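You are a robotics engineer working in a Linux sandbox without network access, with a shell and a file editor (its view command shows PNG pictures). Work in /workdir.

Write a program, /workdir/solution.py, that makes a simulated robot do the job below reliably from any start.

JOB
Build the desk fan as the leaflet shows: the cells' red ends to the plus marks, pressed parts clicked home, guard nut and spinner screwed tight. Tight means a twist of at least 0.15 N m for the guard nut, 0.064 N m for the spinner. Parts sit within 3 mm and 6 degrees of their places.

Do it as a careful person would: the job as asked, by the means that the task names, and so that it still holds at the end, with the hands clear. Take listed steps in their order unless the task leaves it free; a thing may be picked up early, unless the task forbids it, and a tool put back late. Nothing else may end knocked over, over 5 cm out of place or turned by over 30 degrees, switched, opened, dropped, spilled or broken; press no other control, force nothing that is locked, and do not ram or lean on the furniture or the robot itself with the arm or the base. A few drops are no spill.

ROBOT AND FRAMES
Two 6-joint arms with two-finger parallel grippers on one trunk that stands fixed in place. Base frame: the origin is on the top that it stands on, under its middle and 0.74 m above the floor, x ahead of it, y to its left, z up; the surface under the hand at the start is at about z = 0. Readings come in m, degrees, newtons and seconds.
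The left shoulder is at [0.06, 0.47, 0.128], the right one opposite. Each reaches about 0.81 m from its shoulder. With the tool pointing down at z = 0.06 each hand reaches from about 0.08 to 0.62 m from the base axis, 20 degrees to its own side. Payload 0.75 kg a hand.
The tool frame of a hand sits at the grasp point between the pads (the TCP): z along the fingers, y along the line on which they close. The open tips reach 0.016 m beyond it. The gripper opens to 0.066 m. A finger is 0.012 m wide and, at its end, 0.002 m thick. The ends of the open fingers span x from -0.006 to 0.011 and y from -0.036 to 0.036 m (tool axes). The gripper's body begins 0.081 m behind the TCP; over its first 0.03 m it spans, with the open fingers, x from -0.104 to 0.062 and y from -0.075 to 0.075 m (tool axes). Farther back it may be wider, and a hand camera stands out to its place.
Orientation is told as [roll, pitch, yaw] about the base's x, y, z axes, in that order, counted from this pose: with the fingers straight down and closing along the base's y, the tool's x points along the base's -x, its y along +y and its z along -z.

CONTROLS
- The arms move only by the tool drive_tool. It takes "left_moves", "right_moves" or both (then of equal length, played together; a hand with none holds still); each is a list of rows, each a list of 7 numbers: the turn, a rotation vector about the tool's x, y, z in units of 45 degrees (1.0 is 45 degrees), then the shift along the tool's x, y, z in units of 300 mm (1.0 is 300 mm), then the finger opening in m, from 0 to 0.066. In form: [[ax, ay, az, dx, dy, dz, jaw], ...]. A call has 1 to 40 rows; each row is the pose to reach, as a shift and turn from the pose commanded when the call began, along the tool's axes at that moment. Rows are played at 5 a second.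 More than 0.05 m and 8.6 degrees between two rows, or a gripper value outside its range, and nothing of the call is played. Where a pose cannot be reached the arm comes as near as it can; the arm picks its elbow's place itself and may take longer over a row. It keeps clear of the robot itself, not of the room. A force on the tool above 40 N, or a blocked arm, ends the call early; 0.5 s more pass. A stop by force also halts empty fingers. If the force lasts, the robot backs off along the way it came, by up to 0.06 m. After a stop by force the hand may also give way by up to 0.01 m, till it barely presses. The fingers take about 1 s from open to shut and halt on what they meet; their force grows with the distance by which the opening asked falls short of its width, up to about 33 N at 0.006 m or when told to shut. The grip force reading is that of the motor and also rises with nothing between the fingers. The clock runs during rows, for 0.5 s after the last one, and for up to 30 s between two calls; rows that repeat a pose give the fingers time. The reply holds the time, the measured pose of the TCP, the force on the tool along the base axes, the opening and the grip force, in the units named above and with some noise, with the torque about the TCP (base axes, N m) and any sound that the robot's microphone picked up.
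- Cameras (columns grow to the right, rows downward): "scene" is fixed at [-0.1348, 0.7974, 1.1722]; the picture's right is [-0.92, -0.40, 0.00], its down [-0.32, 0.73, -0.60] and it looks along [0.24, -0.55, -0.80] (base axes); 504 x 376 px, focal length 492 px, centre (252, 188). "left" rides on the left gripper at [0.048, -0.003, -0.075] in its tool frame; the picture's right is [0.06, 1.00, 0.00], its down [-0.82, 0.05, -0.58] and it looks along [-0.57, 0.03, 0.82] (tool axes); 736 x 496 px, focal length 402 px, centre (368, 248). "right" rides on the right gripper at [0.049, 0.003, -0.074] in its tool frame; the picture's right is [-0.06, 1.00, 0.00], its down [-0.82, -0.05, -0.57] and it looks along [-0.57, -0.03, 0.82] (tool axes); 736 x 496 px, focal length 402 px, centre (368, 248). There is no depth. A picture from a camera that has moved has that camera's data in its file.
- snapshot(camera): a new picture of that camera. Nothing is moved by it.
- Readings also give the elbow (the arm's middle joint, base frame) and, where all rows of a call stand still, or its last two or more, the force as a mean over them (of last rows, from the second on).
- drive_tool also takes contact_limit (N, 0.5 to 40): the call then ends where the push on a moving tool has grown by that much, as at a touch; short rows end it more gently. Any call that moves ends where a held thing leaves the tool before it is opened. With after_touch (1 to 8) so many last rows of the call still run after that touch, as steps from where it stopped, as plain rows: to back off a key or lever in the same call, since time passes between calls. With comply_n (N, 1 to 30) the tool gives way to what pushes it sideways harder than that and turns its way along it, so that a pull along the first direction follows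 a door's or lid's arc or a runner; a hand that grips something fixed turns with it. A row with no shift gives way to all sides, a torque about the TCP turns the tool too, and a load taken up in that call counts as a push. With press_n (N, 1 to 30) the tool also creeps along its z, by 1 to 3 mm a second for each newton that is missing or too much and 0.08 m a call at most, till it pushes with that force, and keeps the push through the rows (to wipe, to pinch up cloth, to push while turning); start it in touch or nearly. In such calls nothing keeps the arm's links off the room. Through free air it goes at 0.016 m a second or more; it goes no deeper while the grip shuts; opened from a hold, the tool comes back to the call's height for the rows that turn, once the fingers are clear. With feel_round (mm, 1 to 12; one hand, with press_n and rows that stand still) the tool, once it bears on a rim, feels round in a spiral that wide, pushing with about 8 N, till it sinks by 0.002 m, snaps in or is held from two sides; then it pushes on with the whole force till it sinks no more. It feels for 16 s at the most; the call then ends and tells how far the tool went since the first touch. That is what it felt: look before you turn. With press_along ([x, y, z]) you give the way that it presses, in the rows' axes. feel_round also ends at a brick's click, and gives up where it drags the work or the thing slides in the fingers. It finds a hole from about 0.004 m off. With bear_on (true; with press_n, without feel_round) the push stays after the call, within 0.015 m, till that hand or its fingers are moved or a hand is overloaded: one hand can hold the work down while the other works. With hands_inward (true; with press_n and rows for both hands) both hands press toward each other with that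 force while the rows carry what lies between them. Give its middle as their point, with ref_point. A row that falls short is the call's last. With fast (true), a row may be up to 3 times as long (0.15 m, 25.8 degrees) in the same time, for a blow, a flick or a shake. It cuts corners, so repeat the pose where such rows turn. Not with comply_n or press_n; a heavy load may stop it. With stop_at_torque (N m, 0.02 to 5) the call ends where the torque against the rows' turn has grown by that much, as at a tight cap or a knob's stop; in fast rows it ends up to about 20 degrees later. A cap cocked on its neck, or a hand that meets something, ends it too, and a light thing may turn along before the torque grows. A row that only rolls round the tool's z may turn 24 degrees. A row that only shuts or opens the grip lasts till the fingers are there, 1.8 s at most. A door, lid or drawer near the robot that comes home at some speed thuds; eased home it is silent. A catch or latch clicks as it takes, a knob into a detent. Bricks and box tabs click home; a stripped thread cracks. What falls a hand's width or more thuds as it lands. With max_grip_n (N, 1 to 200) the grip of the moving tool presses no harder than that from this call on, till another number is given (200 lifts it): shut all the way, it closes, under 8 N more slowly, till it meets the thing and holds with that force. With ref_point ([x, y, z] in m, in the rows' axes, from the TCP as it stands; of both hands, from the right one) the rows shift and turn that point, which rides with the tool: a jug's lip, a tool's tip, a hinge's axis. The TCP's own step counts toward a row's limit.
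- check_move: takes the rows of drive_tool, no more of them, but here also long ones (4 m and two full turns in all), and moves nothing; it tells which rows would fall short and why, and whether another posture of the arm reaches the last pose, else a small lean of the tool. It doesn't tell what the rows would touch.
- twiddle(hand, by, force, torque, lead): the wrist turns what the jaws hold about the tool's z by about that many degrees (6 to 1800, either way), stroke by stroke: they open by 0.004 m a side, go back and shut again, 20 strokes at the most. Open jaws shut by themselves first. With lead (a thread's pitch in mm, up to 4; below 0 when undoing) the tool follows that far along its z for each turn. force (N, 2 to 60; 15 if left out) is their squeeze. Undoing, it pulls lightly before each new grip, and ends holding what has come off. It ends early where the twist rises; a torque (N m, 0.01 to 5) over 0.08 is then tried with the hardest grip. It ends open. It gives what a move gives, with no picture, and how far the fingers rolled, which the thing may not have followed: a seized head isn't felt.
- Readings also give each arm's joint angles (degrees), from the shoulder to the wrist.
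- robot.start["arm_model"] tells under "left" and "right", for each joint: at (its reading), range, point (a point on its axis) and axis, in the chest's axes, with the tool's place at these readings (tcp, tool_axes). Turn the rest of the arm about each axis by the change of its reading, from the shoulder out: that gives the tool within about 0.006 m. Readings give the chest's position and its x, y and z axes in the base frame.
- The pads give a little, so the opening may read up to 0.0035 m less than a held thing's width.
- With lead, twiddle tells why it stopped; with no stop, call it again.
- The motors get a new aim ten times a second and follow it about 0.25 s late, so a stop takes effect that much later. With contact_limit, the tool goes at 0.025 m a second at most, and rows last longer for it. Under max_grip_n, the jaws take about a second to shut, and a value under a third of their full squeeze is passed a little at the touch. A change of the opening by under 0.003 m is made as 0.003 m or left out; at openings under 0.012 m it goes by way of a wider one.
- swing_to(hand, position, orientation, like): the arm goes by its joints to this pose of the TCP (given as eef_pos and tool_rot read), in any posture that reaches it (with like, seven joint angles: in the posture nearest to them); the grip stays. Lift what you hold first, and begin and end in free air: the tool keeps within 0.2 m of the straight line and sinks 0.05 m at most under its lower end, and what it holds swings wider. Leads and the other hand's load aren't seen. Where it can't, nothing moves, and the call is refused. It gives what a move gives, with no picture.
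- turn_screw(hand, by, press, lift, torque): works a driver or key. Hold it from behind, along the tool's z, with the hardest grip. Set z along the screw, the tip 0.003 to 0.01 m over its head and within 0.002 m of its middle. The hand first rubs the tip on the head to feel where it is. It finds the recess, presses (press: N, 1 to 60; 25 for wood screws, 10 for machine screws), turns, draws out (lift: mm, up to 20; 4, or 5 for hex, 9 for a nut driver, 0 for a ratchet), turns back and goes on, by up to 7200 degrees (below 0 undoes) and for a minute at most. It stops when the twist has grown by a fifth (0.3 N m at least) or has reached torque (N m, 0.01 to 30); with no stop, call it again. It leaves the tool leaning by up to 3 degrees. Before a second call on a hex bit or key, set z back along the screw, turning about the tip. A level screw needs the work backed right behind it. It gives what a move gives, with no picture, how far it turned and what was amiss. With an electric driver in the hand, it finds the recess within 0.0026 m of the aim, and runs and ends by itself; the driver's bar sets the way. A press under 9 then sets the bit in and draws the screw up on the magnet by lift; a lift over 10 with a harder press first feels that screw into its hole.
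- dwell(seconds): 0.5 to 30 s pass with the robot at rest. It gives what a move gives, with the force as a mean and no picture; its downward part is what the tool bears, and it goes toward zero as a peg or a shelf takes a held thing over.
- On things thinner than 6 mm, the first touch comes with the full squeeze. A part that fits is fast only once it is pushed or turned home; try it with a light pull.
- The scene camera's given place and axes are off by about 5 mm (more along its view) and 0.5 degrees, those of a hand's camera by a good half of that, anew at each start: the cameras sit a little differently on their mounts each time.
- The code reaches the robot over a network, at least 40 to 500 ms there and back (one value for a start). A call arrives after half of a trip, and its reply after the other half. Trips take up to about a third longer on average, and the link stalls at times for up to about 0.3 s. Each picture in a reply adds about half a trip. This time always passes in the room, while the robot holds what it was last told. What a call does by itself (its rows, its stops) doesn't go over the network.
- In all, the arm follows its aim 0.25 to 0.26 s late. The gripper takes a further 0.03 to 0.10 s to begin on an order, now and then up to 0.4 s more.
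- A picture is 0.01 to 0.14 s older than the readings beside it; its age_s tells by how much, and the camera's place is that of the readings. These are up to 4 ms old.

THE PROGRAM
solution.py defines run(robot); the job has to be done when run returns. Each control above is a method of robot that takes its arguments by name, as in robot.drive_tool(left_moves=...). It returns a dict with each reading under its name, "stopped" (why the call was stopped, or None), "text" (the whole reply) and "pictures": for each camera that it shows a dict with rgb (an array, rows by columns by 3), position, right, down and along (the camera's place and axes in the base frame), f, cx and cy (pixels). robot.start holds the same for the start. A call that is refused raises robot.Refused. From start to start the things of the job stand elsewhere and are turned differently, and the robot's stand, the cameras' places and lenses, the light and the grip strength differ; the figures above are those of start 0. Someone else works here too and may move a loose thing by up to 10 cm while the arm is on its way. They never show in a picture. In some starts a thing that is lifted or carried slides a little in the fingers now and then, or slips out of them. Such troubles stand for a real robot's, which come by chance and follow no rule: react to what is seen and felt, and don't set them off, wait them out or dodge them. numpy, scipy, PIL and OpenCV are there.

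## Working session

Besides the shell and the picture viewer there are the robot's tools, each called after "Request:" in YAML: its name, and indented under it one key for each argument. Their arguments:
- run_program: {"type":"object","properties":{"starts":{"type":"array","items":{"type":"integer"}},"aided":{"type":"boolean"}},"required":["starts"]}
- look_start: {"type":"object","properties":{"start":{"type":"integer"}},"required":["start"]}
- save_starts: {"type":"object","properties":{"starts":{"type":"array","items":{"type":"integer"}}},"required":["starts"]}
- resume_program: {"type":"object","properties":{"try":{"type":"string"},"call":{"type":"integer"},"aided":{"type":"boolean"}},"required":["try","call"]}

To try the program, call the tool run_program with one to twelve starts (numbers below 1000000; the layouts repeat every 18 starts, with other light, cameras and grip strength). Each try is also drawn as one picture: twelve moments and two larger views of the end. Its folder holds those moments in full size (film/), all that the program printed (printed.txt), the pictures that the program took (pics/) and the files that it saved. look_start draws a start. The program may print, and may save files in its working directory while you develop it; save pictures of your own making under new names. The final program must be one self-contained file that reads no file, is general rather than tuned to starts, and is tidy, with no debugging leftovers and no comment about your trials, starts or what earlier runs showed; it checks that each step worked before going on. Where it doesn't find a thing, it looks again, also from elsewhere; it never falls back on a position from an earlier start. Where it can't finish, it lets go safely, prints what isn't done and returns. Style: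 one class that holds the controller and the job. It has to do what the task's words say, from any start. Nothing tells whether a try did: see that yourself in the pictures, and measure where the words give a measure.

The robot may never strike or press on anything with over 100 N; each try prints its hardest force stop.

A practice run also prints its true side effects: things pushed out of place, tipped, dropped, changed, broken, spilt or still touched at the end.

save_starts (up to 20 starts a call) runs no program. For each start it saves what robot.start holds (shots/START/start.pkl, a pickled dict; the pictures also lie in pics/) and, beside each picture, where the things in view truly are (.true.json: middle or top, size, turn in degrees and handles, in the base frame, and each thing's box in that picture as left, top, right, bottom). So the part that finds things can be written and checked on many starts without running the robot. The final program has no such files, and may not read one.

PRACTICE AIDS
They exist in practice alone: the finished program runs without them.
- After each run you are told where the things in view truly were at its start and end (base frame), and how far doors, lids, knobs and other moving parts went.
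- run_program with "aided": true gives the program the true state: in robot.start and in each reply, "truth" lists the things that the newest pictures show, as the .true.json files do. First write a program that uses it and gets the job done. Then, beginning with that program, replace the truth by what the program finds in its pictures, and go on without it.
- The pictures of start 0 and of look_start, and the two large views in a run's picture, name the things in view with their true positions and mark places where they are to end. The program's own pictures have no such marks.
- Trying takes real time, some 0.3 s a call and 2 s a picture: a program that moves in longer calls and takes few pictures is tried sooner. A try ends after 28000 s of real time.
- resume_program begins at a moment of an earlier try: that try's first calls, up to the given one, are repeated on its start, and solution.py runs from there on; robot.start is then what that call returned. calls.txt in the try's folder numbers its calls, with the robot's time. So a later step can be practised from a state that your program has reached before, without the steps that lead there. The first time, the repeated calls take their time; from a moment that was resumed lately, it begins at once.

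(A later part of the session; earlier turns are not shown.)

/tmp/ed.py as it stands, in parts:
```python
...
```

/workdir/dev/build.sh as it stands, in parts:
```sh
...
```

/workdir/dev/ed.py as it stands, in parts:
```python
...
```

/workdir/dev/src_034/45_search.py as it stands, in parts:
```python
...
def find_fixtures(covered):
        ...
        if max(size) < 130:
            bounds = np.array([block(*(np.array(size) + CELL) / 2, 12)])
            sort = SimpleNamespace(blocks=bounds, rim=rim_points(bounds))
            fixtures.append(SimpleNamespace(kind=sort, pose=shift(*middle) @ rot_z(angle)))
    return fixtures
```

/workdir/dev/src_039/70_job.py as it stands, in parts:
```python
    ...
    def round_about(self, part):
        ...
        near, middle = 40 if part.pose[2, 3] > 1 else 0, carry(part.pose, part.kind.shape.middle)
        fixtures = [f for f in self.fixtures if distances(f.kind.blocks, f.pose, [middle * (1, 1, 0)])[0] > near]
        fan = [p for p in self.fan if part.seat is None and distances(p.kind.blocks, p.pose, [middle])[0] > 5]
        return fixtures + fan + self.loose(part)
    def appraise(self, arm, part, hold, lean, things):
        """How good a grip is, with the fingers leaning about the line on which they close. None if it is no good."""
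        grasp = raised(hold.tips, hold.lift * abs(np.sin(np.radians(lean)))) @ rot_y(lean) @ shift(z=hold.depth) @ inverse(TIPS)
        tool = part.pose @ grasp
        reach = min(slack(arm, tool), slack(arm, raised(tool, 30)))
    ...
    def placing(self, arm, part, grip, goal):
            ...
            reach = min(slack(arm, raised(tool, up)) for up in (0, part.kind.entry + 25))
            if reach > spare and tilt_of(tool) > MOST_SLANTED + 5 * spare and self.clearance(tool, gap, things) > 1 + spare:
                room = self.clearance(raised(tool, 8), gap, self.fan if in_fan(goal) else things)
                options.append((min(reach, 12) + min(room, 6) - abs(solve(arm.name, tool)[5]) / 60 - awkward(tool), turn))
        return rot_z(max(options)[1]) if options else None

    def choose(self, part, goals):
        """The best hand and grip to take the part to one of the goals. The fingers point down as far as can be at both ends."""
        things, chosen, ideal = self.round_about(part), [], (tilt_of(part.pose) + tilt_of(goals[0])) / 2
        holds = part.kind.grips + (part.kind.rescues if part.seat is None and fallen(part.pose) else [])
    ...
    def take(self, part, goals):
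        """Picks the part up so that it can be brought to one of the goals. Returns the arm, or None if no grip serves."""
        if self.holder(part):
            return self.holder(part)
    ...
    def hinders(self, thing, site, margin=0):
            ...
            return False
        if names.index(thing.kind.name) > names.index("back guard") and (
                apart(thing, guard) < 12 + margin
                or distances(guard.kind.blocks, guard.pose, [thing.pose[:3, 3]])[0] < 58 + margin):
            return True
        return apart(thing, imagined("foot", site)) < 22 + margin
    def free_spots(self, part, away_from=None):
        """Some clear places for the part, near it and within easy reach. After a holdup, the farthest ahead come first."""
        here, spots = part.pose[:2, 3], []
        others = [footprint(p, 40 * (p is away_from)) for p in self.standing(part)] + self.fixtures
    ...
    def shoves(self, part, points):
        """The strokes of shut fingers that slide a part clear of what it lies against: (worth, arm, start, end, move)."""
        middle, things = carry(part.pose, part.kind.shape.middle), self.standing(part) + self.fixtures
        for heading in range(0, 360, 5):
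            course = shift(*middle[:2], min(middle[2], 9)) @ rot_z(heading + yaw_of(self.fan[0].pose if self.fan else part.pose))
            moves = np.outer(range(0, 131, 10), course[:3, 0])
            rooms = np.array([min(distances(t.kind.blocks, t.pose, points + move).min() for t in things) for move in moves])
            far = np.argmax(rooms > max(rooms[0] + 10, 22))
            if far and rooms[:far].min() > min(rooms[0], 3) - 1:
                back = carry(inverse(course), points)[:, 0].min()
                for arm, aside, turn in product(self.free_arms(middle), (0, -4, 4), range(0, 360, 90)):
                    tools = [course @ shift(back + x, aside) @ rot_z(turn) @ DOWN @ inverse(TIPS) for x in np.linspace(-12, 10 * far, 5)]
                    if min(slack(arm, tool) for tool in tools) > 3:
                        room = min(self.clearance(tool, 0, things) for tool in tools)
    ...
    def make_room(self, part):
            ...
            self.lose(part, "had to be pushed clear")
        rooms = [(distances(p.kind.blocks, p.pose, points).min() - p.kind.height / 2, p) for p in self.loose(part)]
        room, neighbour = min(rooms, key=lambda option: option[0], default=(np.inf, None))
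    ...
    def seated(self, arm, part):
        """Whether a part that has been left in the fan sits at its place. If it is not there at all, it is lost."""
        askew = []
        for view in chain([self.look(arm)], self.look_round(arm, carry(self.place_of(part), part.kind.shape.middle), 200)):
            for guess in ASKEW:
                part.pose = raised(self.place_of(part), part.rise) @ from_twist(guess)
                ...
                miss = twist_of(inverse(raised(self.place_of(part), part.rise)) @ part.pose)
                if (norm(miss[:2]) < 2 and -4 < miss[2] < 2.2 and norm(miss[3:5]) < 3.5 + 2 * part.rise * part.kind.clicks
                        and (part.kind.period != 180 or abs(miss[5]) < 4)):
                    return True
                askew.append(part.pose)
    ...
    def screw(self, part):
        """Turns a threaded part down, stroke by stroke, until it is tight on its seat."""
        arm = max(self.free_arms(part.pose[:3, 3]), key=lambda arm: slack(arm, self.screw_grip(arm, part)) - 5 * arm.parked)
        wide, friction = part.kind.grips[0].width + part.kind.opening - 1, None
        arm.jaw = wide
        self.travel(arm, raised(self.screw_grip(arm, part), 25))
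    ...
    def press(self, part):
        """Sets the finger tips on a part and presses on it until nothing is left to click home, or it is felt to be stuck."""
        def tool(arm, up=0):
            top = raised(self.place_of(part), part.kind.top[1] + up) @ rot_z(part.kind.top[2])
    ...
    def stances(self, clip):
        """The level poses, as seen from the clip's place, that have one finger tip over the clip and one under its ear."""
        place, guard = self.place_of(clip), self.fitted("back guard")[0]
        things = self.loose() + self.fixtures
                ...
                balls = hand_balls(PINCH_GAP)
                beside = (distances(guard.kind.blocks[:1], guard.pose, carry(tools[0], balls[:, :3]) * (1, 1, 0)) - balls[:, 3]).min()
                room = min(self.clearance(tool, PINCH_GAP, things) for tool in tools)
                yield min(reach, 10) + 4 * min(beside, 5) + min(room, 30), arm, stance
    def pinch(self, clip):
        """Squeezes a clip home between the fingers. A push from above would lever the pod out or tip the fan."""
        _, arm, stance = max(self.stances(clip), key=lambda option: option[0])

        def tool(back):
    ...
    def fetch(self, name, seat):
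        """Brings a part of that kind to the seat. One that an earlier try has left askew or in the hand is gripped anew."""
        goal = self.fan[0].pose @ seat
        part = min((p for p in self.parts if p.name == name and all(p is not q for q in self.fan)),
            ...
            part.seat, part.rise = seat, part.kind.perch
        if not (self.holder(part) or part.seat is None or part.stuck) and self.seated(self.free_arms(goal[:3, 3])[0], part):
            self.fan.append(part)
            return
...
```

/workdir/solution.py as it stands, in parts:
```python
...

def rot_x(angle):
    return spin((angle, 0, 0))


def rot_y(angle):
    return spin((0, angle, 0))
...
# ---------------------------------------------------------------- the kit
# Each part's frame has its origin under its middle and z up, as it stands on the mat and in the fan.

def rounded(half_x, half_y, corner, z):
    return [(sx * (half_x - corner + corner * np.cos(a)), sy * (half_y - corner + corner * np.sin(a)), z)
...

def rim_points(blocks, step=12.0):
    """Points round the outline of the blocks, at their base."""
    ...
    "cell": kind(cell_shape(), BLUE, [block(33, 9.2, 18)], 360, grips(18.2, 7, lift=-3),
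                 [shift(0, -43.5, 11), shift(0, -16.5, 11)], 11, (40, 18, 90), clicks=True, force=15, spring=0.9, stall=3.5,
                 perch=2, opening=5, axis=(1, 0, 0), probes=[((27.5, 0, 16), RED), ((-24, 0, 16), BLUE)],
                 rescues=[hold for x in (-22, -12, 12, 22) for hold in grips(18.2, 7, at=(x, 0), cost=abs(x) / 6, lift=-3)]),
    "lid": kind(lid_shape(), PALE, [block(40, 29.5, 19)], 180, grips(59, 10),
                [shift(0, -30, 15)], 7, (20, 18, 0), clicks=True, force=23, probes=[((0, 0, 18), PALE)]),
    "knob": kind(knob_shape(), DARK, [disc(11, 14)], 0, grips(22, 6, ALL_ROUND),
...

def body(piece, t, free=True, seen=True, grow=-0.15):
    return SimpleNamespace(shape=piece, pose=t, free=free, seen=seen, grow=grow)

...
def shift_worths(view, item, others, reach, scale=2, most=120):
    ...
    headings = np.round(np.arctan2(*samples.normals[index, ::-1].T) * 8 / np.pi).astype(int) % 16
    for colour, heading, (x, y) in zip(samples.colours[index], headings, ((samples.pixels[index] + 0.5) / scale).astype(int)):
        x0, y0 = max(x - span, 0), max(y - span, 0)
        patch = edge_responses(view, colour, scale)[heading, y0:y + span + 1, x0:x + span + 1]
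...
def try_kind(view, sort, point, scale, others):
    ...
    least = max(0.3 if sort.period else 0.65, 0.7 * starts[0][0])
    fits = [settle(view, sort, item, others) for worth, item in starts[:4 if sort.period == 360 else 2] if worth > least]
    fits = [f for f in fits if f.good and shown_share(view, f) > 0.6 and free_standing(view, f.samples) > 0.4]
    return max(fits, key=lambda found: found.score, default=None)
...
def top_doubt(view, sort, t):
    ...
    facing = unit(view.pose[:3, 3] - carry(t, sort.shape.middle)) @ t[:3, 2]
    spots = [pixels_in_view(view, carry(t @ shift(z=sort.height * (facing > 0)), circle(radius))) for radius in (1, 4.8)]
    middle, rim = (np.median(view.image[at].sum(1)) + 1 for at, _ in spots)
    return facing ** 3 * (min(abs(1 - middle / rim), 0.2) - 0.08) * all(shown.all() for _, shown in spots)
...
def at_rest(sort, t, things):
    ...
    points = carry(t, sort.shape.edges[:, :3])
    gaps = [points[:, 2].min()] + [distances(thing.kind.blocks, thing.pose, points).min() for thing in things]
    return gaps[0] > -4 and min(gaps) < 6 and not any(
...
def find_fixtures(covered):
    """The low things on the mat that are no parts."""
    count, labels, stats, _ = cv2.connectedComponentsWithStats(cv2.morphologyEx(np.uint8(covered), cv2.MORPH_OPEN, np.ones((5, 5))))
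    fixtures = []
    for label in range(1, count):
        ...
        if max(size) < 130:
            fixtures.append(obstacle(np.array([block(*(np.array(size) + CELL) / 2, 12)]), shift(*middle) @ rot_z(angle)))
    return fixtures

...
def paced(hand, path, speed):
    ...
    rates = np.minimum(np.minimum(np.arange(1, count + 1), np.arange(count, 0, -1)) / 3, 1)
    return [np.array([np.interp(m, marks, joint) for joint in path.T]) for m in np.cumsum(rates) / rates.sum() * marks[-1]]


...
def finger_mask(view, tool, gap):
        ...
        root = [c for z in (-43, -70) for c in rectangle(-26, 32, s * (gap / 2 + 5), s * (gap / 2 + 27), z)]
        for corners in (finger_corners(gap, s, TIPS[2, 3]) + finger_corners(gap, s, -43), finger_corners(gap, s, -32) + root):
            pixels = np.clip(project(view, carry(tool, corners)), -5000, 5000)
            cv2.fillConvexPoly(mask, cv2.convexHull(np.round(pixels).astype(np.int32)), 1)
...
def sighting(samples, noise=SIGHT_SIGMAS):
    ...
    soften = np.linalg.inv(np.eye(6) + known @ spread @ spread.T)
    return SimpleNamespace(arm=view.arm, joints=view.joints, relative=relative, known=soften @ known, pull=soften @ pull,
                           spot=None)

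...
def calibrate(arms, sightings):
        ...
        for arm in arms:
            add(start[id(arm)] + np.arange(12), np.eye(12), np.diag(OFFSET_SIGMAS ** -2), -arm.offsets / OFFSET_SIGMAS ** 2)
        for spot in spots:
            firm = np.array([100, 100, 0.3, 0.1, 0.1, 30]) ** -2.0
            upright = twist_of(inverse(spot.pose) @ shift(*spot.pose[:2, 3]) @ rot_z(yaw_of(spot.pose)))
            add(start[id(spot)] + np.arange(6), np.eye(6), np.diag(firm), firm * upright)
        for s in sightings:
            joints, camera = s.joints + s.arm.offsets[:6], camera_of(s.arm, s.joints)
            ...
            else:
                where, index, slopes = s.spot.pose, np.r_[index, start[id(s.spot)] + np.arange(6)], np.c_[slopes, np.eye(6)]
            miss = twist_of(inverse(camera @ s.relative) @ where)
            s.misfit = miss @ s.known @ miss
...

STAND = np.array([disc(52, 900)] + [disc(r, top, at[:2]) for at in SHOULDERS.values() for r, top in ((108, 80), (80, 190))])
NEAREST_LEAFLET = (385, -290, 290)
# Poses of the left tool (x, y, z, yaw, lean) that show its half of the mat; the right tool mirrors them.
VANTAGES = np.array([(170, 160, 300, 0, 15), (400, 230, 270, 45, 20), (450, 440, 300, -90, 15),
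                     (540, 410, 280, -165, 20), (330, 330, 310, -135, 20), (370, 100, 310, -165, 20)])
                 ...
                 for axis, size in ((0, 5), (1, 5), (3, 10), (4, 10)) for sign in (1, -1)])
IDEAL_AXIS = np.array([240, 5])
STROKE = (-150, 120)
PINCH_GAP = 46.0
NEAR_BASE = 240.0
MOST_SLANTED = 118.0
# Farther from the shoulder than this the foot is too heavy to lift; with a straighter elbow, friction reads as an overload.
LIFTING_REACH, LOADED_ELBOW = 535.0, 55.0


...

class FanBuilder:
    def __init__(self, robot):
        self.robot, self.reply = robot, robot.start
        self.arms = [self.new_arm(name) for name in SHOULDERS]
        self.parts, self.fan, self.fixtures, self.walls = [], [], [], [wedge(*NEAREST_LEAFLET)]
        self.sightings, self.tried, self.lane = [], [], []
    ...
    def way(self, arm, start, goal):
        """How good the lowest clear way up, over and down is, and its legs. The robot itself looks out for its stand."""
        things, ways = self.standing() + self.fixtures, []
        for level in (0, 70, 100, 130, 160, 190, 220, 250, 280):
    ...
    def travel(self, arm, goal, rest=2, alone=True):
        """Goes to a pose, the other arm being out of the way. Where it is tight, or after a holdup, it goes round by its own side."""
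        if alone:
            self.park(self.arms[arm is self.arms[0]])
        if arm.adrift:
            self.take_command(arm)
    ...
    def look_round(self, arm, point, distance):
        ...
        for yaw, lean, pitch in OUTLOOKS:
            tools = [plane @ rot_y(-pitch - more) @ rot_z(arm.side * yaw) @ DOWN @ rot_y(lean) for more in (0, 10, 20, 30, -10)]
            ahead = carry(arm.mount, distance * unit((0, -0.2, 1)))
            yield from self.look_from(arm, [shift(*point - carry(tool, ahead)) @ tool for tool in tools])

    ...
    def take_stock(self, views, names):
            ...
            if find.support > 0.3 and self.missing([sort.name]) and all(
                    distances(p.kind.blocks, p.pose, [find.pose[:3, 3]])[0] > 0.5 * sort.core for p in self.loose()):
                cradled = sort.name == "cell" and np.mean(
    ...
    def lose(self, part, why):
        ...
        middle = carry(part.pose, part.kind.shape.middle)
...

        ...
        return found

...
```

```bash
cd /workdir/dev
cat > tidy1.py <<'E'
from ed import sub
sub('G', '''def rot_x(angle):
    return spin((angle, 0, 0))


''', '')
sub('V', '''def body(piece, t, free=True, seen=True, grow=-0.15):
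    return SimpleNamespace(shape=piece, pose=t, free=free, seen=seen, grow=grow)''', '''def body(piece, t, free=True, grow=-0.15):
    return SimpleNamespace(shape=piece, pose=t, free=free, grow=grow)''')
sub('V', '''    for colour, heading, (x, y) in zip(samples.colours[index], headings, ((samples.pixels[index] + 0.5) / scale).astype(int)):
''', '''    places = ((samples.pixels[index] + 0.5) / scale).astype(int)
    for colour, heading, (x, y) in zip(samples.colours[index], headings, places):
''')
sub('P', '''                 [shift(0, -43.5, 11), shift(0, -16.5, 11)], 11, (40, 18, 90), clicks=True, force=15, spring=0.9, stall=3.5,
                 perch=2, opening=5, axis=(1, 0, 0), probes=[((27.5, 0, 16), RED), ((-24, 0, 16), BLUE)],
                 rescues=[hold for x in (-22, -12, 12, 22) for hold in grips(18.2, 7, at=(x, 0), cost=abs(x) / 6, lift=-3)]),
''', '''                 [shift(0, -43.5, 11), shift(0, -16.5, 11)], 11, (40, 18, 90), clicks=True, force=15, spring=0.9,
                 stall=3.5, perch=2, opening=5, axis=(1, 0, 0), probes=[((27.5, 0, 16), RED), ((-24, 0, 16), BLUE)],
                 rescues=[hold for x in (-22, -12, 12, 22)
                          for hold in grips(18.2, 7, at=(x, 0), cost=abs(x) / 6, lift=-3)]),
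''')
sub('P', '''# Each part's frame has its origin under its middle and z up, as it stands on the mat and in the fan.
''', '''# Each part's frame has its origin under its middle and z up, as it stands on the mat and in the fan.
# The plus marks in the foot and the red end of a cell both lie toward +x. KIT is in the leaflet's order.
''')
sub('S', '''    fits = [settle(view, sort, item, others) for worth, item in starts[:4 if sort.period == 360 else 2] if worth > least]
''', '''    best = starts[:4 if sort.period == 360 else 2]
    fits = [settle(view, sort, item, others) for worth, item in best if worth > least]
''')
sub('S', '''    spots = [pixels_in_view(view, carry(t @ shift(z=sort.height * (facing > 0)), circle(radius))) for radius in (1, 4.8)]
''', '''    face = t @ shift(z=sort.height * (facing > 0))
    spots = [pixels_in_view(view, carry(face, circle(radius))) for radius in (1, 4.8)]
''')
sub('S', '''    count, labels, stats, _ = cv2.connectedComponentsWithStats(cv2.morphologyEx(np.uint8(covered), cv2.MORPH_OPEN, np.ones((5, 5))))
''', '''    count, labels = cv2.connectedComponents(cv2.morphologyEx(np.uint8(covered), cv2.MORPH_OPEN, np.ones((5, 5))))
''')
sub('S', '''            fixtures.append(obstacle(np.array([block(*(np.array(size) + CELL) / 2, 12)]), shift(*middle) @ rot_z(angle)))
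''', '''            bounds = np.array([block(*(np.array(size) + CELL) / 2, 12)])
            fixtures.append(obstacle(bounds, shift(*middle) @ rot_z(angle)))
''')
sub('A', '''    return [np.array([np.interp(m, marks, joint) for joint in path.T]) for m in np.cumsum(rates) / rates.sum() * marks[-1]]
''', '''    stops = np.cumsum(rates) / rates.sum() * marks[-1]
    return [np.array([np.interp(stop, marks, joint) for joint in path.T]) for stop in stops]
''')
sub('A', '''        for corners in (finger_corners(gap, s, TIPS[2, 3]) + finger_corners(gap, s, -43), finger_corners(gap, s, -32) + root):
''', '''        blade = finger_corners(gap, s, TIPS[2, 3]) + finger_corners(gap, s, -43)
        for corners in (blade, finger_corners(gap, s, -32) + root):
''')
sub('A', '''    return SimpleNamespace(arm=view.arm, joints=view.joints, relative=relative, known=soften @ known, pull=soften @ pull,
                           spot=None)''', '''    return SimpleNamespace(arm=view.arm, joints=view.joints, relative=relative, spot=None,
                           known=soften @ known, pull=soften @ pull)''')
sub('A', '''            add(start[id(arm)] + np.arange(12), np.eye(12), np.diag(OFFSET_SIGMAS ** -2), -arm.offsets / OFFSET_SIGMAS ** 2)
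''', '''            firm = OFFSET_SIGMAS ** -2
            add(start[id(arm)] + np.arange(12), np.eye(12), np.diag(firm), -firm * arm.offsets)
''')
sub('A', '''            upright = twist_of(inverse(spot.pose) @ shift(*spot.pose[:2, 3]) @ rot_z(yaw_of(spot.pose)))
            add(start[id(spot)] + np.arange(6), np.eye(6), np.diag(firm), firm * upright)
''', '''            to_mat = twist_of(inverse(spot.pose) @ upright(spot.pose))
            add(start[id(spot)] + np.arange(6), np.eye(6), np.diag(firm), firm * to_mat)
''')
sub('A', '''                where, index, slopes = s.spot.pose, np.r_[index, start[id(s.spot)] + np.arange(6)], np.c_[slopes, np.eye(6)]
''', '''                where, slopes = s.spot.pose, np.c_[slopes, np.eye(6)]
                index = np.r_[index, start[id(s.spot)] + np.arange(6)]
''')
sub('B', '''STAND = np.array([disc(52, 900)] + [disc(r, top, at[:2]) for at in SHOULDERS.values() for r, top in ((108, 80), (80, 190))])
NEAREST_LEAFLET''', '''STAND = np.array([disc(52, 900)]
                 + [disc(r, top, at[:2]) for at in SHOULDERS.values() for r, top in ((108, 80), (80, 190))])
# The room that is left to the leaflet until it has been seen: front, right and left.
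NEAREST_LEAFLET''')
sub('B', '''# Farther from the shoulder than this the foot is too heavy to lift; with a straighter elbow, friction reads as an overload.
LIFTING_REACH, LOADED_ELBOW = 535.0, 55.0
''', '''LIFTING_REACH = 535.0  # farther from the shoulder, the foot is too heavy to lift
LOADED_ELBOW = 55.0  # with a straighter elbow, friction reads as an overload
''')
sub('B', '''IDEAL_AXIS = np.array([240, 5])
STROKE = (-150, 120)
PINCH_GAP = 46.0
NEAR_BASE = 240.0
MOST_SLANTED = 118.0
''', '''IDEAL_AXIS = np.array([240, 5])  # where both hands reach all of the fan best
STROKE = (-150, 120)  # the wrist's roll at the two ends of a screwing stroke
PINCH_GAP = 46.0  # how far the fingers open to go round a clip and its ear
NEAR_BASE = 240.0  # nearer to its shoulder, a hand may meet the arm's base
MOST_SLANTED = 118.0  # the fingers' least angle from straight up
''')
sub('B', '''        """How good the lowest clear way up, over and down is, and its legs. The robot itself looks out for its stand."""
''', '''        """How good the lowest clear way up, over and down is, and its legs. The robot itself minds its stand."""
''')
sub('B', '''        """Goes to a pose, the other arm being out of the way. Where it is tight, or after a holdup, it goes round by its own side."""
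''', '''        """Goes to a pose, the other arm being out of the way.

        Where the way is tight, or after a holdup, it goes round by its own side."""
''')
sub('B', '''            tools = [plane @ rot_y(-pitch - more) @ rot_z(arm.side * yaw) @ DOWN @ rot_y(lean) for more in (0, 10, 20, 30, -10)]
''', '''            tools = [plane @ rot_y(-pitch - more) @ rot_z(arm.side * yaw) @ DOWN @ rot_y(lean)
                     for more in (0, 10, 20, 30, -10)]
''')
sub('B', '''        finds = {name: find_lying(views, KIT[name], self.suspected(views, name) + [point], self.standing(), self.fixtures)
''', '''        parts = self.standing()
        finds = {name: find_lying(views, KIT[name], self.suspected(views, name) + [point], parts, self.fixtures)
''')
sub('B', '''                others = [self.sight_held(view, TIPS @ from_twist(spread * np.array([x, 0, z, 0, turn, 0])) @ inverse(TIPS) @ arm.grip,
                                          (3, 0.5, 3, 5, 8, 5), (16, 10, 6, 3))
                          for x, z, turn in product((-5, 0, 5), (0, 3, 6), (-12, 0, 12))]
''', '''                slips = [TIPS @ from_twist(spread * np.array([x, 0, z, 0, turn, 0])) @ inverse(TIPS)
                         for x, z, turn in product((-5, 0, 5), (0, 3, 6), (-12, 0, 12))]
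                others = [sight_held(view, slip @ arm.grip, (3, 0.5, 3, 5, 8, 5), (16, 10, 6, 3)) for slip in slips]
''')
sub('B', '''        ties = [tie(None, view, view.read, view.sigmas), tie(None, bodies[0], upright(parts[0].pose), (1, 1, 0.3, 0.1, 0.1, 1.5))]
''', '''        ties = [tie(None, view, view.read, view.sigmas),
                tie(None, bodies[0], upright(parts[0].pose), (1, 1, 0.3, 0.1, 0.1, 1.5))]
''')
sub('B', '''            play = (3, 3, 2, 3, 3, 6) if part is doubtful else (0.15,) * 6 if part.kind.clicks else (0.5, 0.5, 0.5, 0.4, 0.4, 0.8)
''', '''            play = (0.15,) * 6 if part.kind.clicks else (0.5, 0.5, 0.5, 0.4, 0.4, 0.8)
            if part is doubtful:
                play = (3, 3, 2, 3, 3, 6)
''')
# methods that need nothing of the builder become functions
old='''    def sight_held(self, view, guess, sigmas, reaches):
        """Fits the part in the hand, starting from a guess of how it lies there."""
        view.pose, view.free = view.read.copy(), False
        item = body(view.arm.part.kind.shape, view.tool @ guess)
        found = fit([(view, item)], [tie(None, item, item.pose, sigmas, inverse(guess) @ TIPS)], reaches=reaches)[0]
        found.grip, view.free = inverse(view.tool) @ item.pose, True
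        return found

'''
sub('B', old, '')
sub('B', 'self.sight_held(', 'sight_held(', 0)
new=''.join(l[4:] if l.startswith('    ') else l for l in old.splitlines(True)).replace('self, ', '')
sub('B', 'class FanBuilder:\n', new + '\nclass FanBuilder:\n    """Drives the two arms, keeps track of where every part is, and takes the leaflet\'s steps in their order."""\n\n')

sub('J', '''        grasp = raised(hold.tips, hold.lift * abs(np.sin(np.radians(lean)))) @ rot_y(lean) @ shift(z=hold.depth) @ inverse(TIPS)
''', '''        pivot = raised(hold.tips, hold.lift * abs(np.sin(np.radians(lean))))
        grasp = pivot @ rot_y(lean) @ shift(z=hold.depth) @ inverse(TIPS)
''')
sub('J', '''            if reach > spare and tilt_of(tool) > MOST_SLANTED + 5 * spare and self.clearance(tool, gap, things) > 1 + spare:
''', '''            if (reach > spare and tilt_of(tool) > MOST_SLANTED + 5 * spare
                    and self.clearance(tool, gap, things) > 1 + spare):
''')
sub('J', '''                options.append((min(reach, 12) + min(room, 6) - abs(solve(arm.name, tool)[5]) / 60 - awkward(tool), turn))
''', '''                roll = abs(solve(arm.name, tool)[5])
                options.append((min(reach, 12) + min(room, 6) - roll / 60 - awkward(tool), turn))
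''')
sub('J', '''        """The best hand and grip to take the part to one of the goals. The fingers point down as far as can be at both ends."""
''', '''        """The best hand and grip to take the part to one of the goals, with the fingers steep at both ends."""
''')
sub('J', '''        """Picks the part up so that it can be brought to one of the goals. Returns the arm, or None if no grip serves."""
''', '''        """Picks the part up so that it can be brought to one of the goals. Returns the arm; None if no grip serves."""
''')
sub('J', '''        """Some clear places for the part, near it and within easy reach. After a holdup, the farthest ahead come first."""
''', '''        """Some clear places for the part, near it and in easy reach. After a holdup, those far ahead come first."""
''')
sub('J', '''        """The strokes of shut fingers that slide a part clear of what it lies against: (worth, arm, start, end, move)."""
''', '''        """Strokes of shut fingers that slide a part clear of what it lies against: (worth, arm, start, end, move)."""
''')
sub('J', '''        for heading in range(0, 360, 5):
            course = shift(*middle[:2], min(middle[2], 9)) @ rot_z(heading + yaw_of(self.fan[0].pose if self.fan else part.pose))
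''', '''        square = yaw_of(self.fan[0].pose if self.fan else part.pose)
        for heading in range(0, 360, 5):
            course = shift(*middle[:2], min(middle[2], 9)) @ rot_z(square + heading)
''')
sub('J', '''            rooms = np.array([min(distances(t.kind.blocks, t.pose, points + move).min() for t in things) for move in moves])
''', '''            rooms = np.min([[distance(thing, points + move) for thing in things] for move in moves], axis=1)
''')
sub('J', '''                back = carry(inverse(course), points)[:, 0].min()
''', '''                stops = carry(inverse(course), points)[:, 0].min() + np.linspace(-12, 10 * far, 5)
''')
sub('J', '''                    tools = [course @ shift(back + x, aside) @ rot_z(turn) @ DOWN @ inverse(TIPS) for x in np.linspace(-12, 10 * far, 5)]
''', '''                    tools = [course @ shift(x, aside) @ rot_z(turn) @ DOWN @ inverse(TIPS) for x in stops]
''')
sub('J', '''        askew = []
        for view in chain([self.look(arm)], self.look_round(arm, carry(self.place_of(part), part.kind.shape.middle), 200)):
''', '''        askew, first = [], self.look(arm)
        for view in chain([first], self.look_round(arm, carry(self.place_of(part), part.kind.shape.middle), 200)):
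''')
sub('J', '''                if (norm(miss[:2]) < 2 and -4 < miss[2] < 2.2 and norm(miss[3:5]) < 3.5 + 2 * part.rise * part.kind.clicks
                        and (part.kind.period != 180 or abs(miss[5]) < 4)):
''', '''                level = norm(miss[3:5]) < 3.5 + 2 * part.rise * part.kind.clicks
                square = part.kind.period != 180 or abs(miss[5]) < 4
                if norm(miss[:2]) < 2 and -4 < miss[2] < 2.2 and level and square:
''')
sub('J', '''        arm = max(self.free_arms(part.pose[:3, 3]), key=lambda arm: slack(arm, self.screw_grip(arm, part)) - 5 * arm.parked)
''', '''        arm = max(self.free_arms(part.pose[:3, 3]),
                  key=lambda arm: slack(arm, self.screw_grip(arm, part)) - 5 * arm.parked)
''')
sub('J', '''        """Sets the finger tips on a part and presses on it until nothing is left to click home, or it is felt to be stuck."""
''', '''        """Presses on a part with the finger tips until nothing is left to click home, or it is felt to be stuck."""
''')
sub('J', '''        """The level poses, as seen from the clip's place, that have one finger tip over the clip and one under its ear."""
''', '''        """The level poses, seen from the clip's place, with one finger tip over the clip and one under its ear."""
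''')
sub('J', '''                beside = (distances(guard.kind.blocks[:1], guard.pose, carry(tools[0], balls[:, :3]) * (1, 1, 0)) - balls[:, 3]).min()
''', '''                flat = carry(tools[0], balls[:, :3]) * (1, 1, 0)
                beside = (distances(guard.kind.blocks[:1], guard.pose, flat) - balls[:, 3]).min()
''')
sub('J', '''        _, arm, stance = max(self.stances(clip), key=lambda option: option[0])
''', '''        stances = list(self.stances(clip))
        if not stances:
            raise Setback("no hand reaches the clip from the side")
        _, arm, stance = max(stances, key=lambda option: option[0])
''')
sub('J', '''        """Brings a part of that kind to the seat. One that an earlier try has left askew or in the hand is gripped anew."""
''', '''        """Brings a part of that kind to the seat. One that a setback has left askew or in the hand is gripped anew."""
''')
sub('J', '''        if not (self.holder(part) or part.seat is None or part.stuck) and self.seated(self.free_arms(goal[:3, 3])[0], part):
''', '''        left_there = part.seat is not None and not (self.holder(part) or part.stuck)
        if left_there and self.seated(self.free_arms(goal[:3, 3])[0], part):
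''')
sub('P', '''def rim_points(blocks, step=12.0):''', '''def distance(thing, points):
    """How far the nearest of the points is from a thing."""
    return distances(thing.kind.blocks, thing.pose, points).min()


def rim_points(blocks, step=12.0):''')
sub('S', 'distances(thing.kind.blocks, thing.pose, points).min() for thing in things]', 'distance(thing, points) for thing in things]')
sub('B', 'distances(p.kind.blocks, p.pose, [find.pose[:3, 3]])[0] > 0.5', 'distance(p, [find.pose[:3, 3]]) > 0.5')
sub('B', '[distances(p.kind.blocks, p.pose, [middle])[0] for p in self.fan]', '[distance(p, [middle]) for p in self.fan]')
sub('J', 'distances(f.kind.blocks, f.pose, [middle * (1, 1, 0)])[0] > near', 'distance(f, [middle * (1, 1, 0)]) > near')
sub('J', 'distances(p.kind.blocks, p.pose, [middle])[0] > 5', 'distance(p, [middle]) > 5')
sub('J', '''        if names.index(thing.kind.name) > names.index("back guard") and (
                apart(thing, guard) < 12 + margin
                or distances(guard.kind.blocks, guard.pose, [thing.pose[:3, 3]])[0] < 58 + margin):
''', '''        if names.index(thing.kind.name) > names.index("back guard") and (
                apart(thing, guard) < 12 + margin or distance(guard, [thing.pose[:3, 3]]) < 58 + margin):
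''')
sub('J', '(distances(p.kind.blocks, p.pose, points).min() - p.kind.height / 2, p)', '(distance(p, points) - p.kind.height / 2, p)')
E
python tidy1.py && cd .. && grep -n "seen=" src/[4-7]*.py dev/devkit.py | cut -c1-160; dev/build.sh; awk 'length>120 {print FNR": "$0}' solution.py; python dev/lint.py; cat -A src/80_run.py; tail -c 200 src/70_job.py | cat -A | tail -3
```

```text
2486 solution.py
unused def run
unused def __init__
no self use rows
no self use lifted
no self use orient
no self use measure_grip
def run(robot):$
    FanBuilder(robot).build()$
                    self.park(arm)$
        print("Not done: " + ", ".join(step[0] for step in self.steps) + "." if self.steps else "The fan is built.")$
$
```

```bash
cd /workdir; sed -n 1,46p dev/devkit.py | cut -c1-260; sed -n 119,127p dev/devkit.py | cut -c1-220; cat dev/off.py | cut -c1-200
```

```text
# ---- dev only
import pickle, time, sys, os, traceback
np.set_printoptions(suppress=True, linewidth=200, precision=1)
cv2.setNumThreads(1)
TRUE = {'weighted foot':'foot','long cell':'cell','battery lid':'lid','speed knob':'knob','yoke':'yoke','motor pod':'pod','back guard':'back guard','guard nut':'nut','three-blade propeller':'propeller','spinner':'spinner','front guard':'front guard','rim clip'
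OUT = open('dev.txt', 'a')
def tp(t): return shift(t['centre'][0]*1000, t['centre'][1]*1000, 0) @ rot_z(t['yaw'])
class Spy:
    def __init__(s, robot): s._r = robot; s.start = robot.start; s.Refused = robot.Refused; s.n = 0; s.shot = None; s.log = []
    def __getattr__(s, name):
        def f(**kw):
            s.n += 1
            try: r = getattr(s._r, name)(**kw)
            except s.Refused as e: print('   #%d %s REFUSED %s' % (s.n, name, str(e)[:200]), file=OUT, flush=True); raise
            if name == 'snapshot': s.shot = r
            else: s.log.append((s.n, name, kw, {k: v for k, v in r.items() if k not in ('pictures', 'truth', 'text')}))
            extra = {k: v for k, v in r.items() if v and not (k.startswith(('left_', 'right_', 'chest', 'stopped in')) or 'joints allow' in k or k in ('text', 'clock', 'pictures', 'truth', 'stops so far'))}
            if extra and name != 'snapshot' or 'heard' in extra: print('   #%d %s %s' % (s.n, name, str(extra)[:260]), file=OUT, flush=True)
            return r
        return f
class Dev(FanBuilder):
    met = 0
    def __init__(s, robot, resume=None):
        s.shots = 0; s.tag = ''; s.t0 = time.time(); s.detail = False
        if resume: s.robot = Spy(robot); s.restore('/workdir/runs/%s.pkl' % resume); s.call('dwell', seconds=0.5); s.robot.n = s.calls + 1
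        else: super().__init__(Spy(robot))
    def look(s, arm):
        v = super().look(arm); s.shots += 1; v.name = '%03d_%s_%s' % (s.shots, arm.name[0], s.tag); v.truth = s.robot.shot.get('truth')
        p = s.robot.shot['pictures'][arm.name]; v.raw = p['rgb']
        pickle.dump(dict(pic=p, arm={k: x for k, x in vars(arm).items() if k != 'part'}, held=arm.part and arm.part.name, joints=v.joints, gap=v.gap, truth=v.truth, n=s.robot.n,
                         parts=[(q.name, 'fitted' if any(q is f for f in s.fan) else 'loose', q.pose, q.seat, q.rise) for q in s.parts], fan=[q.name for q in s.fan], tools={a.name: s.tool(a) for a in s.arms}), open(v.name + '.pkl', 'wb'))
        return v
    def say(s, *a): print('[%d t%.0f r%.0f p%d]' % (s.robot.n, s.reply['clock'], time.time() - s.t0, s.shots), *[round(float(x), 2) if isinstance(x, float) else x for x in a], file=OUT, flush=True)
    def checkpoint(s, name):
        s.calls = s.robot.n; kinds = [p.kind for p in s.parts]
        for p in s.parts: p.kind = None
        pickle.dump({k: v for k, v in vars(s).items() if k not in ('robot', 'reply', 't0')}, open('cp_%s.pkl' % name, 'wb'))
        for p, k in zip(s.parts, kinds): p.kind = k
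        s.say('=====', name)
    def restore(s, path):
        vars(s).update(pickle.load(open(path, 'rb')))
        for p in s.parts: p.kind = KIT[p.name]; p.stuck = getattr(p, 'stuck', False)
        for a in s.arms: a.balance = getattr(a, 'balance', np.ones(3))
    def persist(s, label, method, *a):
        s.tag = ''.join(map(str, a)).replace(' ', '') or method; s.checkpoint(s.tag); ok = super().persist(label, method, *a); s.truths(); return ok
    def recover(s, attempt): s.say('RECOVER after', s.why); return super().recover(attempt)
        return r
_init = Setback.__init__
def _note(e, *a): _init(e, *a); Dev.why = a[0]; print('   SETBACK', a[0], file=OUT, flush=True)
Setback.__init__ = _note; Dev.why = ''
def run(robot):
    s = Dev(robot, RESUME)
    try: s.build()
    except Exception: traceback.print_exc(file=OUT); OUT.flush(); raise
    finally: s.say('END', s.steps[:1], 'cpu', time.process_time()); pickle.dump(s.robot.log, open('log.pkl', 'wb'))
from nv import *
for _f in sorted(glob.glob('/workdir/src/[67]*.py')): pass
exec(compile(open('/workdir/src/60_builder.py').read()+open('/workdir/src/70_job.py').read(),'job','exec'))
def offline(run,name):
    s=object.__new__(FanBuilder); vars(s).update(cp(run,name)); s.tried=[]; s.holdups=0
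    for p in s.parts: p.kind=KIT[p.name]
    return s
```

```bash
cd /workdir/dev; cat > tidy2.py <<'E'
from ed import sub
sub('B', '''        self.steps = [("finding the parts", "survey"), ("placing the foot", "place_foot")]
        self.steps += [(f"fitting the {'second ' * index}{name}", "install", name, index)
                       for name, sort in KIT.items() for index in range(len(sort.seats))]
''', '')
sub('J', '''    def persist(self, label, method, *arguments):
''', '''    def persist(self, label, step, *arguments):
        """Tries a step until it has worked, and tells whether it has."""
''')
sub('J', 'getattr(self, method)(*arguments)', 'step(*arguments)')
sub('J', '''    def build(self):
        while self.steps and self.persist(*self.steps[0]):
            self.steps.pop(0)
        for arm in self.arms:
            for _ in range(3):
                with suppress(Setback, self.robot.Refused):
                    if arm.part:
                        self.relocate(arm.part)
                    self.park(arm)
        print("Not done: " + ", ".join(step[0] for step in self.steps) + "." if self.steps else "The fan is built.")

''', '''    def stand_down(self, arm):
        """Sets down what the hand may still hold, and takes the arm well away from the fan."""
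        for _ in range(3):
            with suppress(Setback, self.robot.Refused):
                if arm.part:
                    self.relocate(arm.part)
                self.park(arm)

    def build(self):
        steps = [("finding the parts", self.survey), ("placing the foot", self.place_foot)]
        steps += [(f"fitting the {'second ' * index}{name}", self.install, name, index)
                  for name, sort in KIT.items() for index in range(len(sort.seats))]
        while steps and self.persist(*steps[0]):
            steps.pop(0)
        for arm in self.arms:
            self.stand_down(arm)
        print("Not done: " + ", ".join(step[0] for step in steps) + "." if steps else "The fan is built.")


''')
sub('D', "s.tag = ''.join(map(str, a)).replace(' ', '') or method; s.checkpoint(s.tag);",
 "tag = ''.join(map(str, a)).replace(' ', '') or method.__name__\n        if s.skip and tag != s.tag: return True\n        s.skip = False; s.tag = tag; s.checkpoint(s.tag);")
sub('D', "s.robot.n = s.calls + 1\n        else: super().__init__(Spy(robot))", "s.robot.n = s.calls + 1\n        else: super().__init__(Spy(robot))\n        s.skip = bool(resume)")
sub('D', "s.say('END', s.steps[:1],", "s.say('END', s.tag,")
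sub('G', '''"""Builds the desk fan with two arms, guided by the hand cameras.

Lengths''', '''"""Builds the desk fan with two arms, guided by the hand cameras.

The parts are found by fitting edge models of them to the pictures, and the same fits calibrate the arms.
The foot is stood where both hands reach it. Each part is then picked up, measured in the hand together with
the fan under it, and lowered, pressed or screwed home. Clicks, torque and pictures tell whether a step has
worked; after a setback the parts are looked for anew and the step is tried again.

Lengths''')
E
python tidy2.py; cd ..; dev/build.sh; python dev/lint.py; awk 'length>120 {print FNR": "$0}' solution.py; grep -n "run \|start [0-9]\|trial\|debug\|truth\|TODO\|open(" solution.py | head; tail -32 solution.py
```

```text
2497 solution.py
unused def run
unused def __init__
no self use rows
no self use lifted
no self use orient
no self use measure_grip
        self.tried, self.holdups, last_sweep = [], 0, self.sweeps + len(DETOURS)
        for attempt in takewhile(lambda _: self.sweeps < last_sweep, range(12)):
            try:
                if attempt:
                    self.recover(attempt)
                step(*arguments)
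                return True
            except (Setback, self.robot.Refused) as trouble:
                print(f"Trouble with {label}: {trouble}.")
        return False

    def stand_down(self, arm):
        """Sets down what the hand may still hold, and takes the arm well away from the fan."""
        for _ in range(3):
            with suppress(Setback, self.robot.Refused):
                if arm.part:
                    self.relocate(arm.part)
                self.park(arm)

    def build(self):
        steps = [("finding the parts", self.survey), ("placing the foot", self.place_foot)]
        steps += [(f"fitting the {'second ' * index}{name}", self.install, name, index)
                  for name, sort in KIT.items() for index in range(len(sort.seats))]
        while steps and self.persist(*steps[0]):
            steps.pop(0)
        for arm in self.arms:
            self.stand_down(arm)
        print("Not done: " + ", ".join(step[0] for step in steps) + "." if steps else "The fan is built.")


def run(robot):
    FanBuilder(robot).build()
```

```bash
cd /workdir; cat >> dev/lint.py <<'E'
import builtins,symtable
top=symtable.symtable(src,'s','exec'); g={s.get_name() for s in top.get_symbols() if s.is_assigned() or s.is_imported() or s.is_namespace()}
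def walk(tb):
    for s in tb.get_symbols():
        if s.is_global() and s.is_referenced() and s.get_name() not in g and not hasattr(builtins,s.get_name()): print('undefined',tb.get_name(),s.get_name())
        if tb is not top and (s.is_local()) and s.get_name() in g and tb.get_type()!='class' and s.get_name() not in('kind_name',): sh.append((tb.get_name(),s.get_name()))
    for c in tb.get_children(): walk(c)
sh=[]; walk(top); print('shadowing',sh)
cls=[n for n in t.body if isinstance(n,ast.ClassDef) and n.name=='FanBuilder'][0]
own={f.name for f in cls.body if isinstance(f,ast.FunctionDef)}|{m.attr for m in ast.walk(cls) if isinstance(m,ast.Attribute) and isinstance(m.ctx,ast.Store)}
print('unknown self attrs',{m.attr for m in ast.walk(cls) if isinstance(m,ast.Attribute) and getattr(m.value,'id','')=='self' and m.attr not in own})
E
python dev/lint.py; cat dev/t92.py | head -30 | cut -c1-200
```

```text
unused def run
unused def __init__
no self use rows
no self use lifted
no self use orient
no self use measure_grip
shadowing [('pose', 'at'), ('shift', 'x'), ('turn_of', 'axis'), ('adjoint', 'x'), ('limb_samples', 'x'), ('limb_samples', 'sign'), ('hidden', 'x'), ('post', 'top'), ('foot_shape', 'top'), ('barrel', 'x'), ('terminal', 'x'), ('lambda', 'x'), ('lambda', 'x'), ('lambda', 'x'), ('lambda', 'x'), ('lambda', 'x'), ('block', 'top'), ('block', 'at'), ('disc', 'top'), ('disc', 'at'), ('rim_points', 'x'), ('grips', 'at'), ('kind', 'top'), ('kind', 'opening'), ('kind', 'axis'), ('on_axis', 'x'), ('colour_scores', 'r'), ('colour_scores', 'top'), ('visible_edges', 'size'), ('edge_responses', 'size'), ('shift_worths', 'x'), ('pixels_in_view', 'at'), ('mat_round', 'at'), ('shows_colour', 'at'), ('shows_probes', 'at'), ('mat_beside', 'at'), ('mat_beside', 'x'), ('genexpr',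 'at'), ('suspects', 'at'), ('read_mat', 'at'), ('find_fixtures', 'size'), ('joint_twists', 'at'), ('joint_twists', 'axis'), ('aimed', 'at'), ('lambda', 'x'), ('calibrate', 'size'), ('look_round', 'distance'), ('sweep', 'x'), ('look_for', 'distance'), ('search', 'distance'), ('measure_grip', 'x'), ('appraise', 'hold'), ('choose', 'hold'), ('free_spots', 'at'), ('free_spots', 'x'), ('lambda', 'at'), ('shoves', 'x'), ('tool', 'top'), ('choose_site', 'x')]
unknown self attrs set()
from off import *
def state(run,cpn,n):
    s=offline(run,cpn); v=L(run,n); s.meets_itself=lambda *a:False; s.parts=[]; s.fan=[]
    for name,st,t,seat,rise in v.d['parts']:
        p=s.add(name,t); p.seat=seat; p.rise=rise
        if st=='fitted': s.fan.append(p)
    s.fan.sort(key=lambda p:list(KIT).index(p.name))
    for a in s.arms: a.part=None
    return s
def plan(s,part):
    t=part.pose; spots=s.free_spots(part); p=s.choose(part,spots); lay=p is None and tilt_of(t)>45
    if lay: p=s.choose(part,[on_its_side(part,x) for x in spots])
    print('   ','LAY'*int(lay),'NONE' if p is None else '%s w%.0f lean %.0f slant %.0f y %.2f gap %.0f score %.1f'%(p.arm.name,p.width,180-tilt_of(p.grasp),180-tilt_of(t@p.grasp),(t@p.grasp)[2,1],p.ga
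if __name__=='__main__':
  for run,cpn,n,name,at in [('036_start372','frontguard0',191,'front guard',(423,-160,20)),('036_start374','pod0',88,'pod',(191,-60,40)),('036_start383','knob0',74,'knob',(286,82,30)),('036_start378',
    s=state(run,cpn,n); views=[L(run,k) for k in range(n,n+4)]; s.last_seen=np.array(at,float); t0=time.time()
    for v in views: v.sigmas=1.8*SIGHT_SIGMAS
    sus=s.suspected(views,name); t=find_lying(views,KIT[name],sus+[s.last_seen],s.standing(),s.fixtures)
    print(run,name,sus,None if t is None else (carry(t,KIT[name].shape.middle).round(),round(tilt_of(t))),'%.0fs'%(time.time()-t0),flush=True)
    if t is not None:
        part=s.add(name,upright(t) if hardly_fallen(t) else t)
        if plan(s,part) is None:
            def rel(nb,away_from): print('    move',nb.name); nb.pose=s.free_spots(nb,away_from)[0]; print(nb.pose[:2,3])
            s.relocate=rel; s.make_room(part); plan(s,part)
```

```bash
cd /workdir/dev; cat > tidy3.py <<'E'
from ed import sub
sub('B','def look_round(self, arm, point, distance):','def look_round(self, arm, point, standoff):')
sub('B','distance * unit((0, -0.2, 1))','standoff * unit((0, -0.2, 1))')
sub('B','def look_for(self, point, distance):','def look_for(self, point, standoff):')
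sub('B','self.free_arms(point)[0], point, distance))','self.free_arms(point)[0], point, standoff))')
sub('B','def search(self, distance):','def search(self, standoff):')
sub('B','self.look_for(self.last_seen, distance)','self.look_for(self.last_seen, standoff)')
E
python tidy3.py; cd ..; dev/build.sh; python dev/lint.py | cut -c1-100; grep -n "\bdistance\b" solution.py | cut -c1-140
cd dev; cat > t95.py <<'E'
from t92 import *
s=offline('039_start400','lid0')
for a in s.arms: a.part=None
p=[q for q in s.parts if q.name=='knob'][0]; p.pose=s.fan[0].pose@shift(74,0,0)
pts=carry(p.pose,p.kind.shape.edges[::3,:3]); sh=list(s.shoves(p,pts)); print(len(sh), max(x[0] for x in sh))
print(s.hinders(p,s.site), len(s.round_about(p)), len(s.free_spots(p)))
g=np.zeros(GRID.shape[:2],bool); g[50:70,100:110]=True; print([f.kind.blocks for f in find_fixtures(g)])
E
OMP_NUM_THREADS=1 timeout 200 python t95.py 2>&1 | tail -5 | cut -c1-200; cp -r ../src src_040
```

```text
2497 solution.py
unused def run
unused def __init__
no self use rows
no self use lifted
no self use orient
no self use measure_grip
shadowing [('pose', 'at'), ('shift', 'x'), ('turn_of', 'axis'), ('adjoint', 'x'), ('limb_samples', '
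unknown self attrs set()
414:def distance(thing, points):
635:    """Each sample's distance in pixels to the edge it most likely belongs to, and its weight."""
1013:    gaps = [points[:, 2].min()] + [distance(thing, points) for thing in things]
1338:    """The least distance between the outlines of two things, seen from above."""
1753:                    distance(p, [find.pose[:3, 3]]) > 0.5 * sort.core for p in self.loose()):
1763:        drop = min([middle[2]] + [distance(p, [middle]) for p in self.fan])
1905:        fixtures = [f for f in self.fixtures if distance(f, [middle * (1, 1, 0)]) > near]
1906:        fan = [p for p in self.fan if part.seat is None and distance(p, [middle]) > 5]
2033:                apart(thing, guard) < 12 + margin or distance(guard, [thing.pose[:3, 3]]) < 58 + margin):
2062:            rooms = np.min([[distance(thing, points + move) for thing in things] for move in moves], axis=1)
2085:        rooms = [(distance(p, points) - p.kind.height / 2, p) for p in self.loose(part)]
41 1.2422355550677302
True 19 10
[array([[ 0.,  0., 15., 30.,  0., 12.]])]
```

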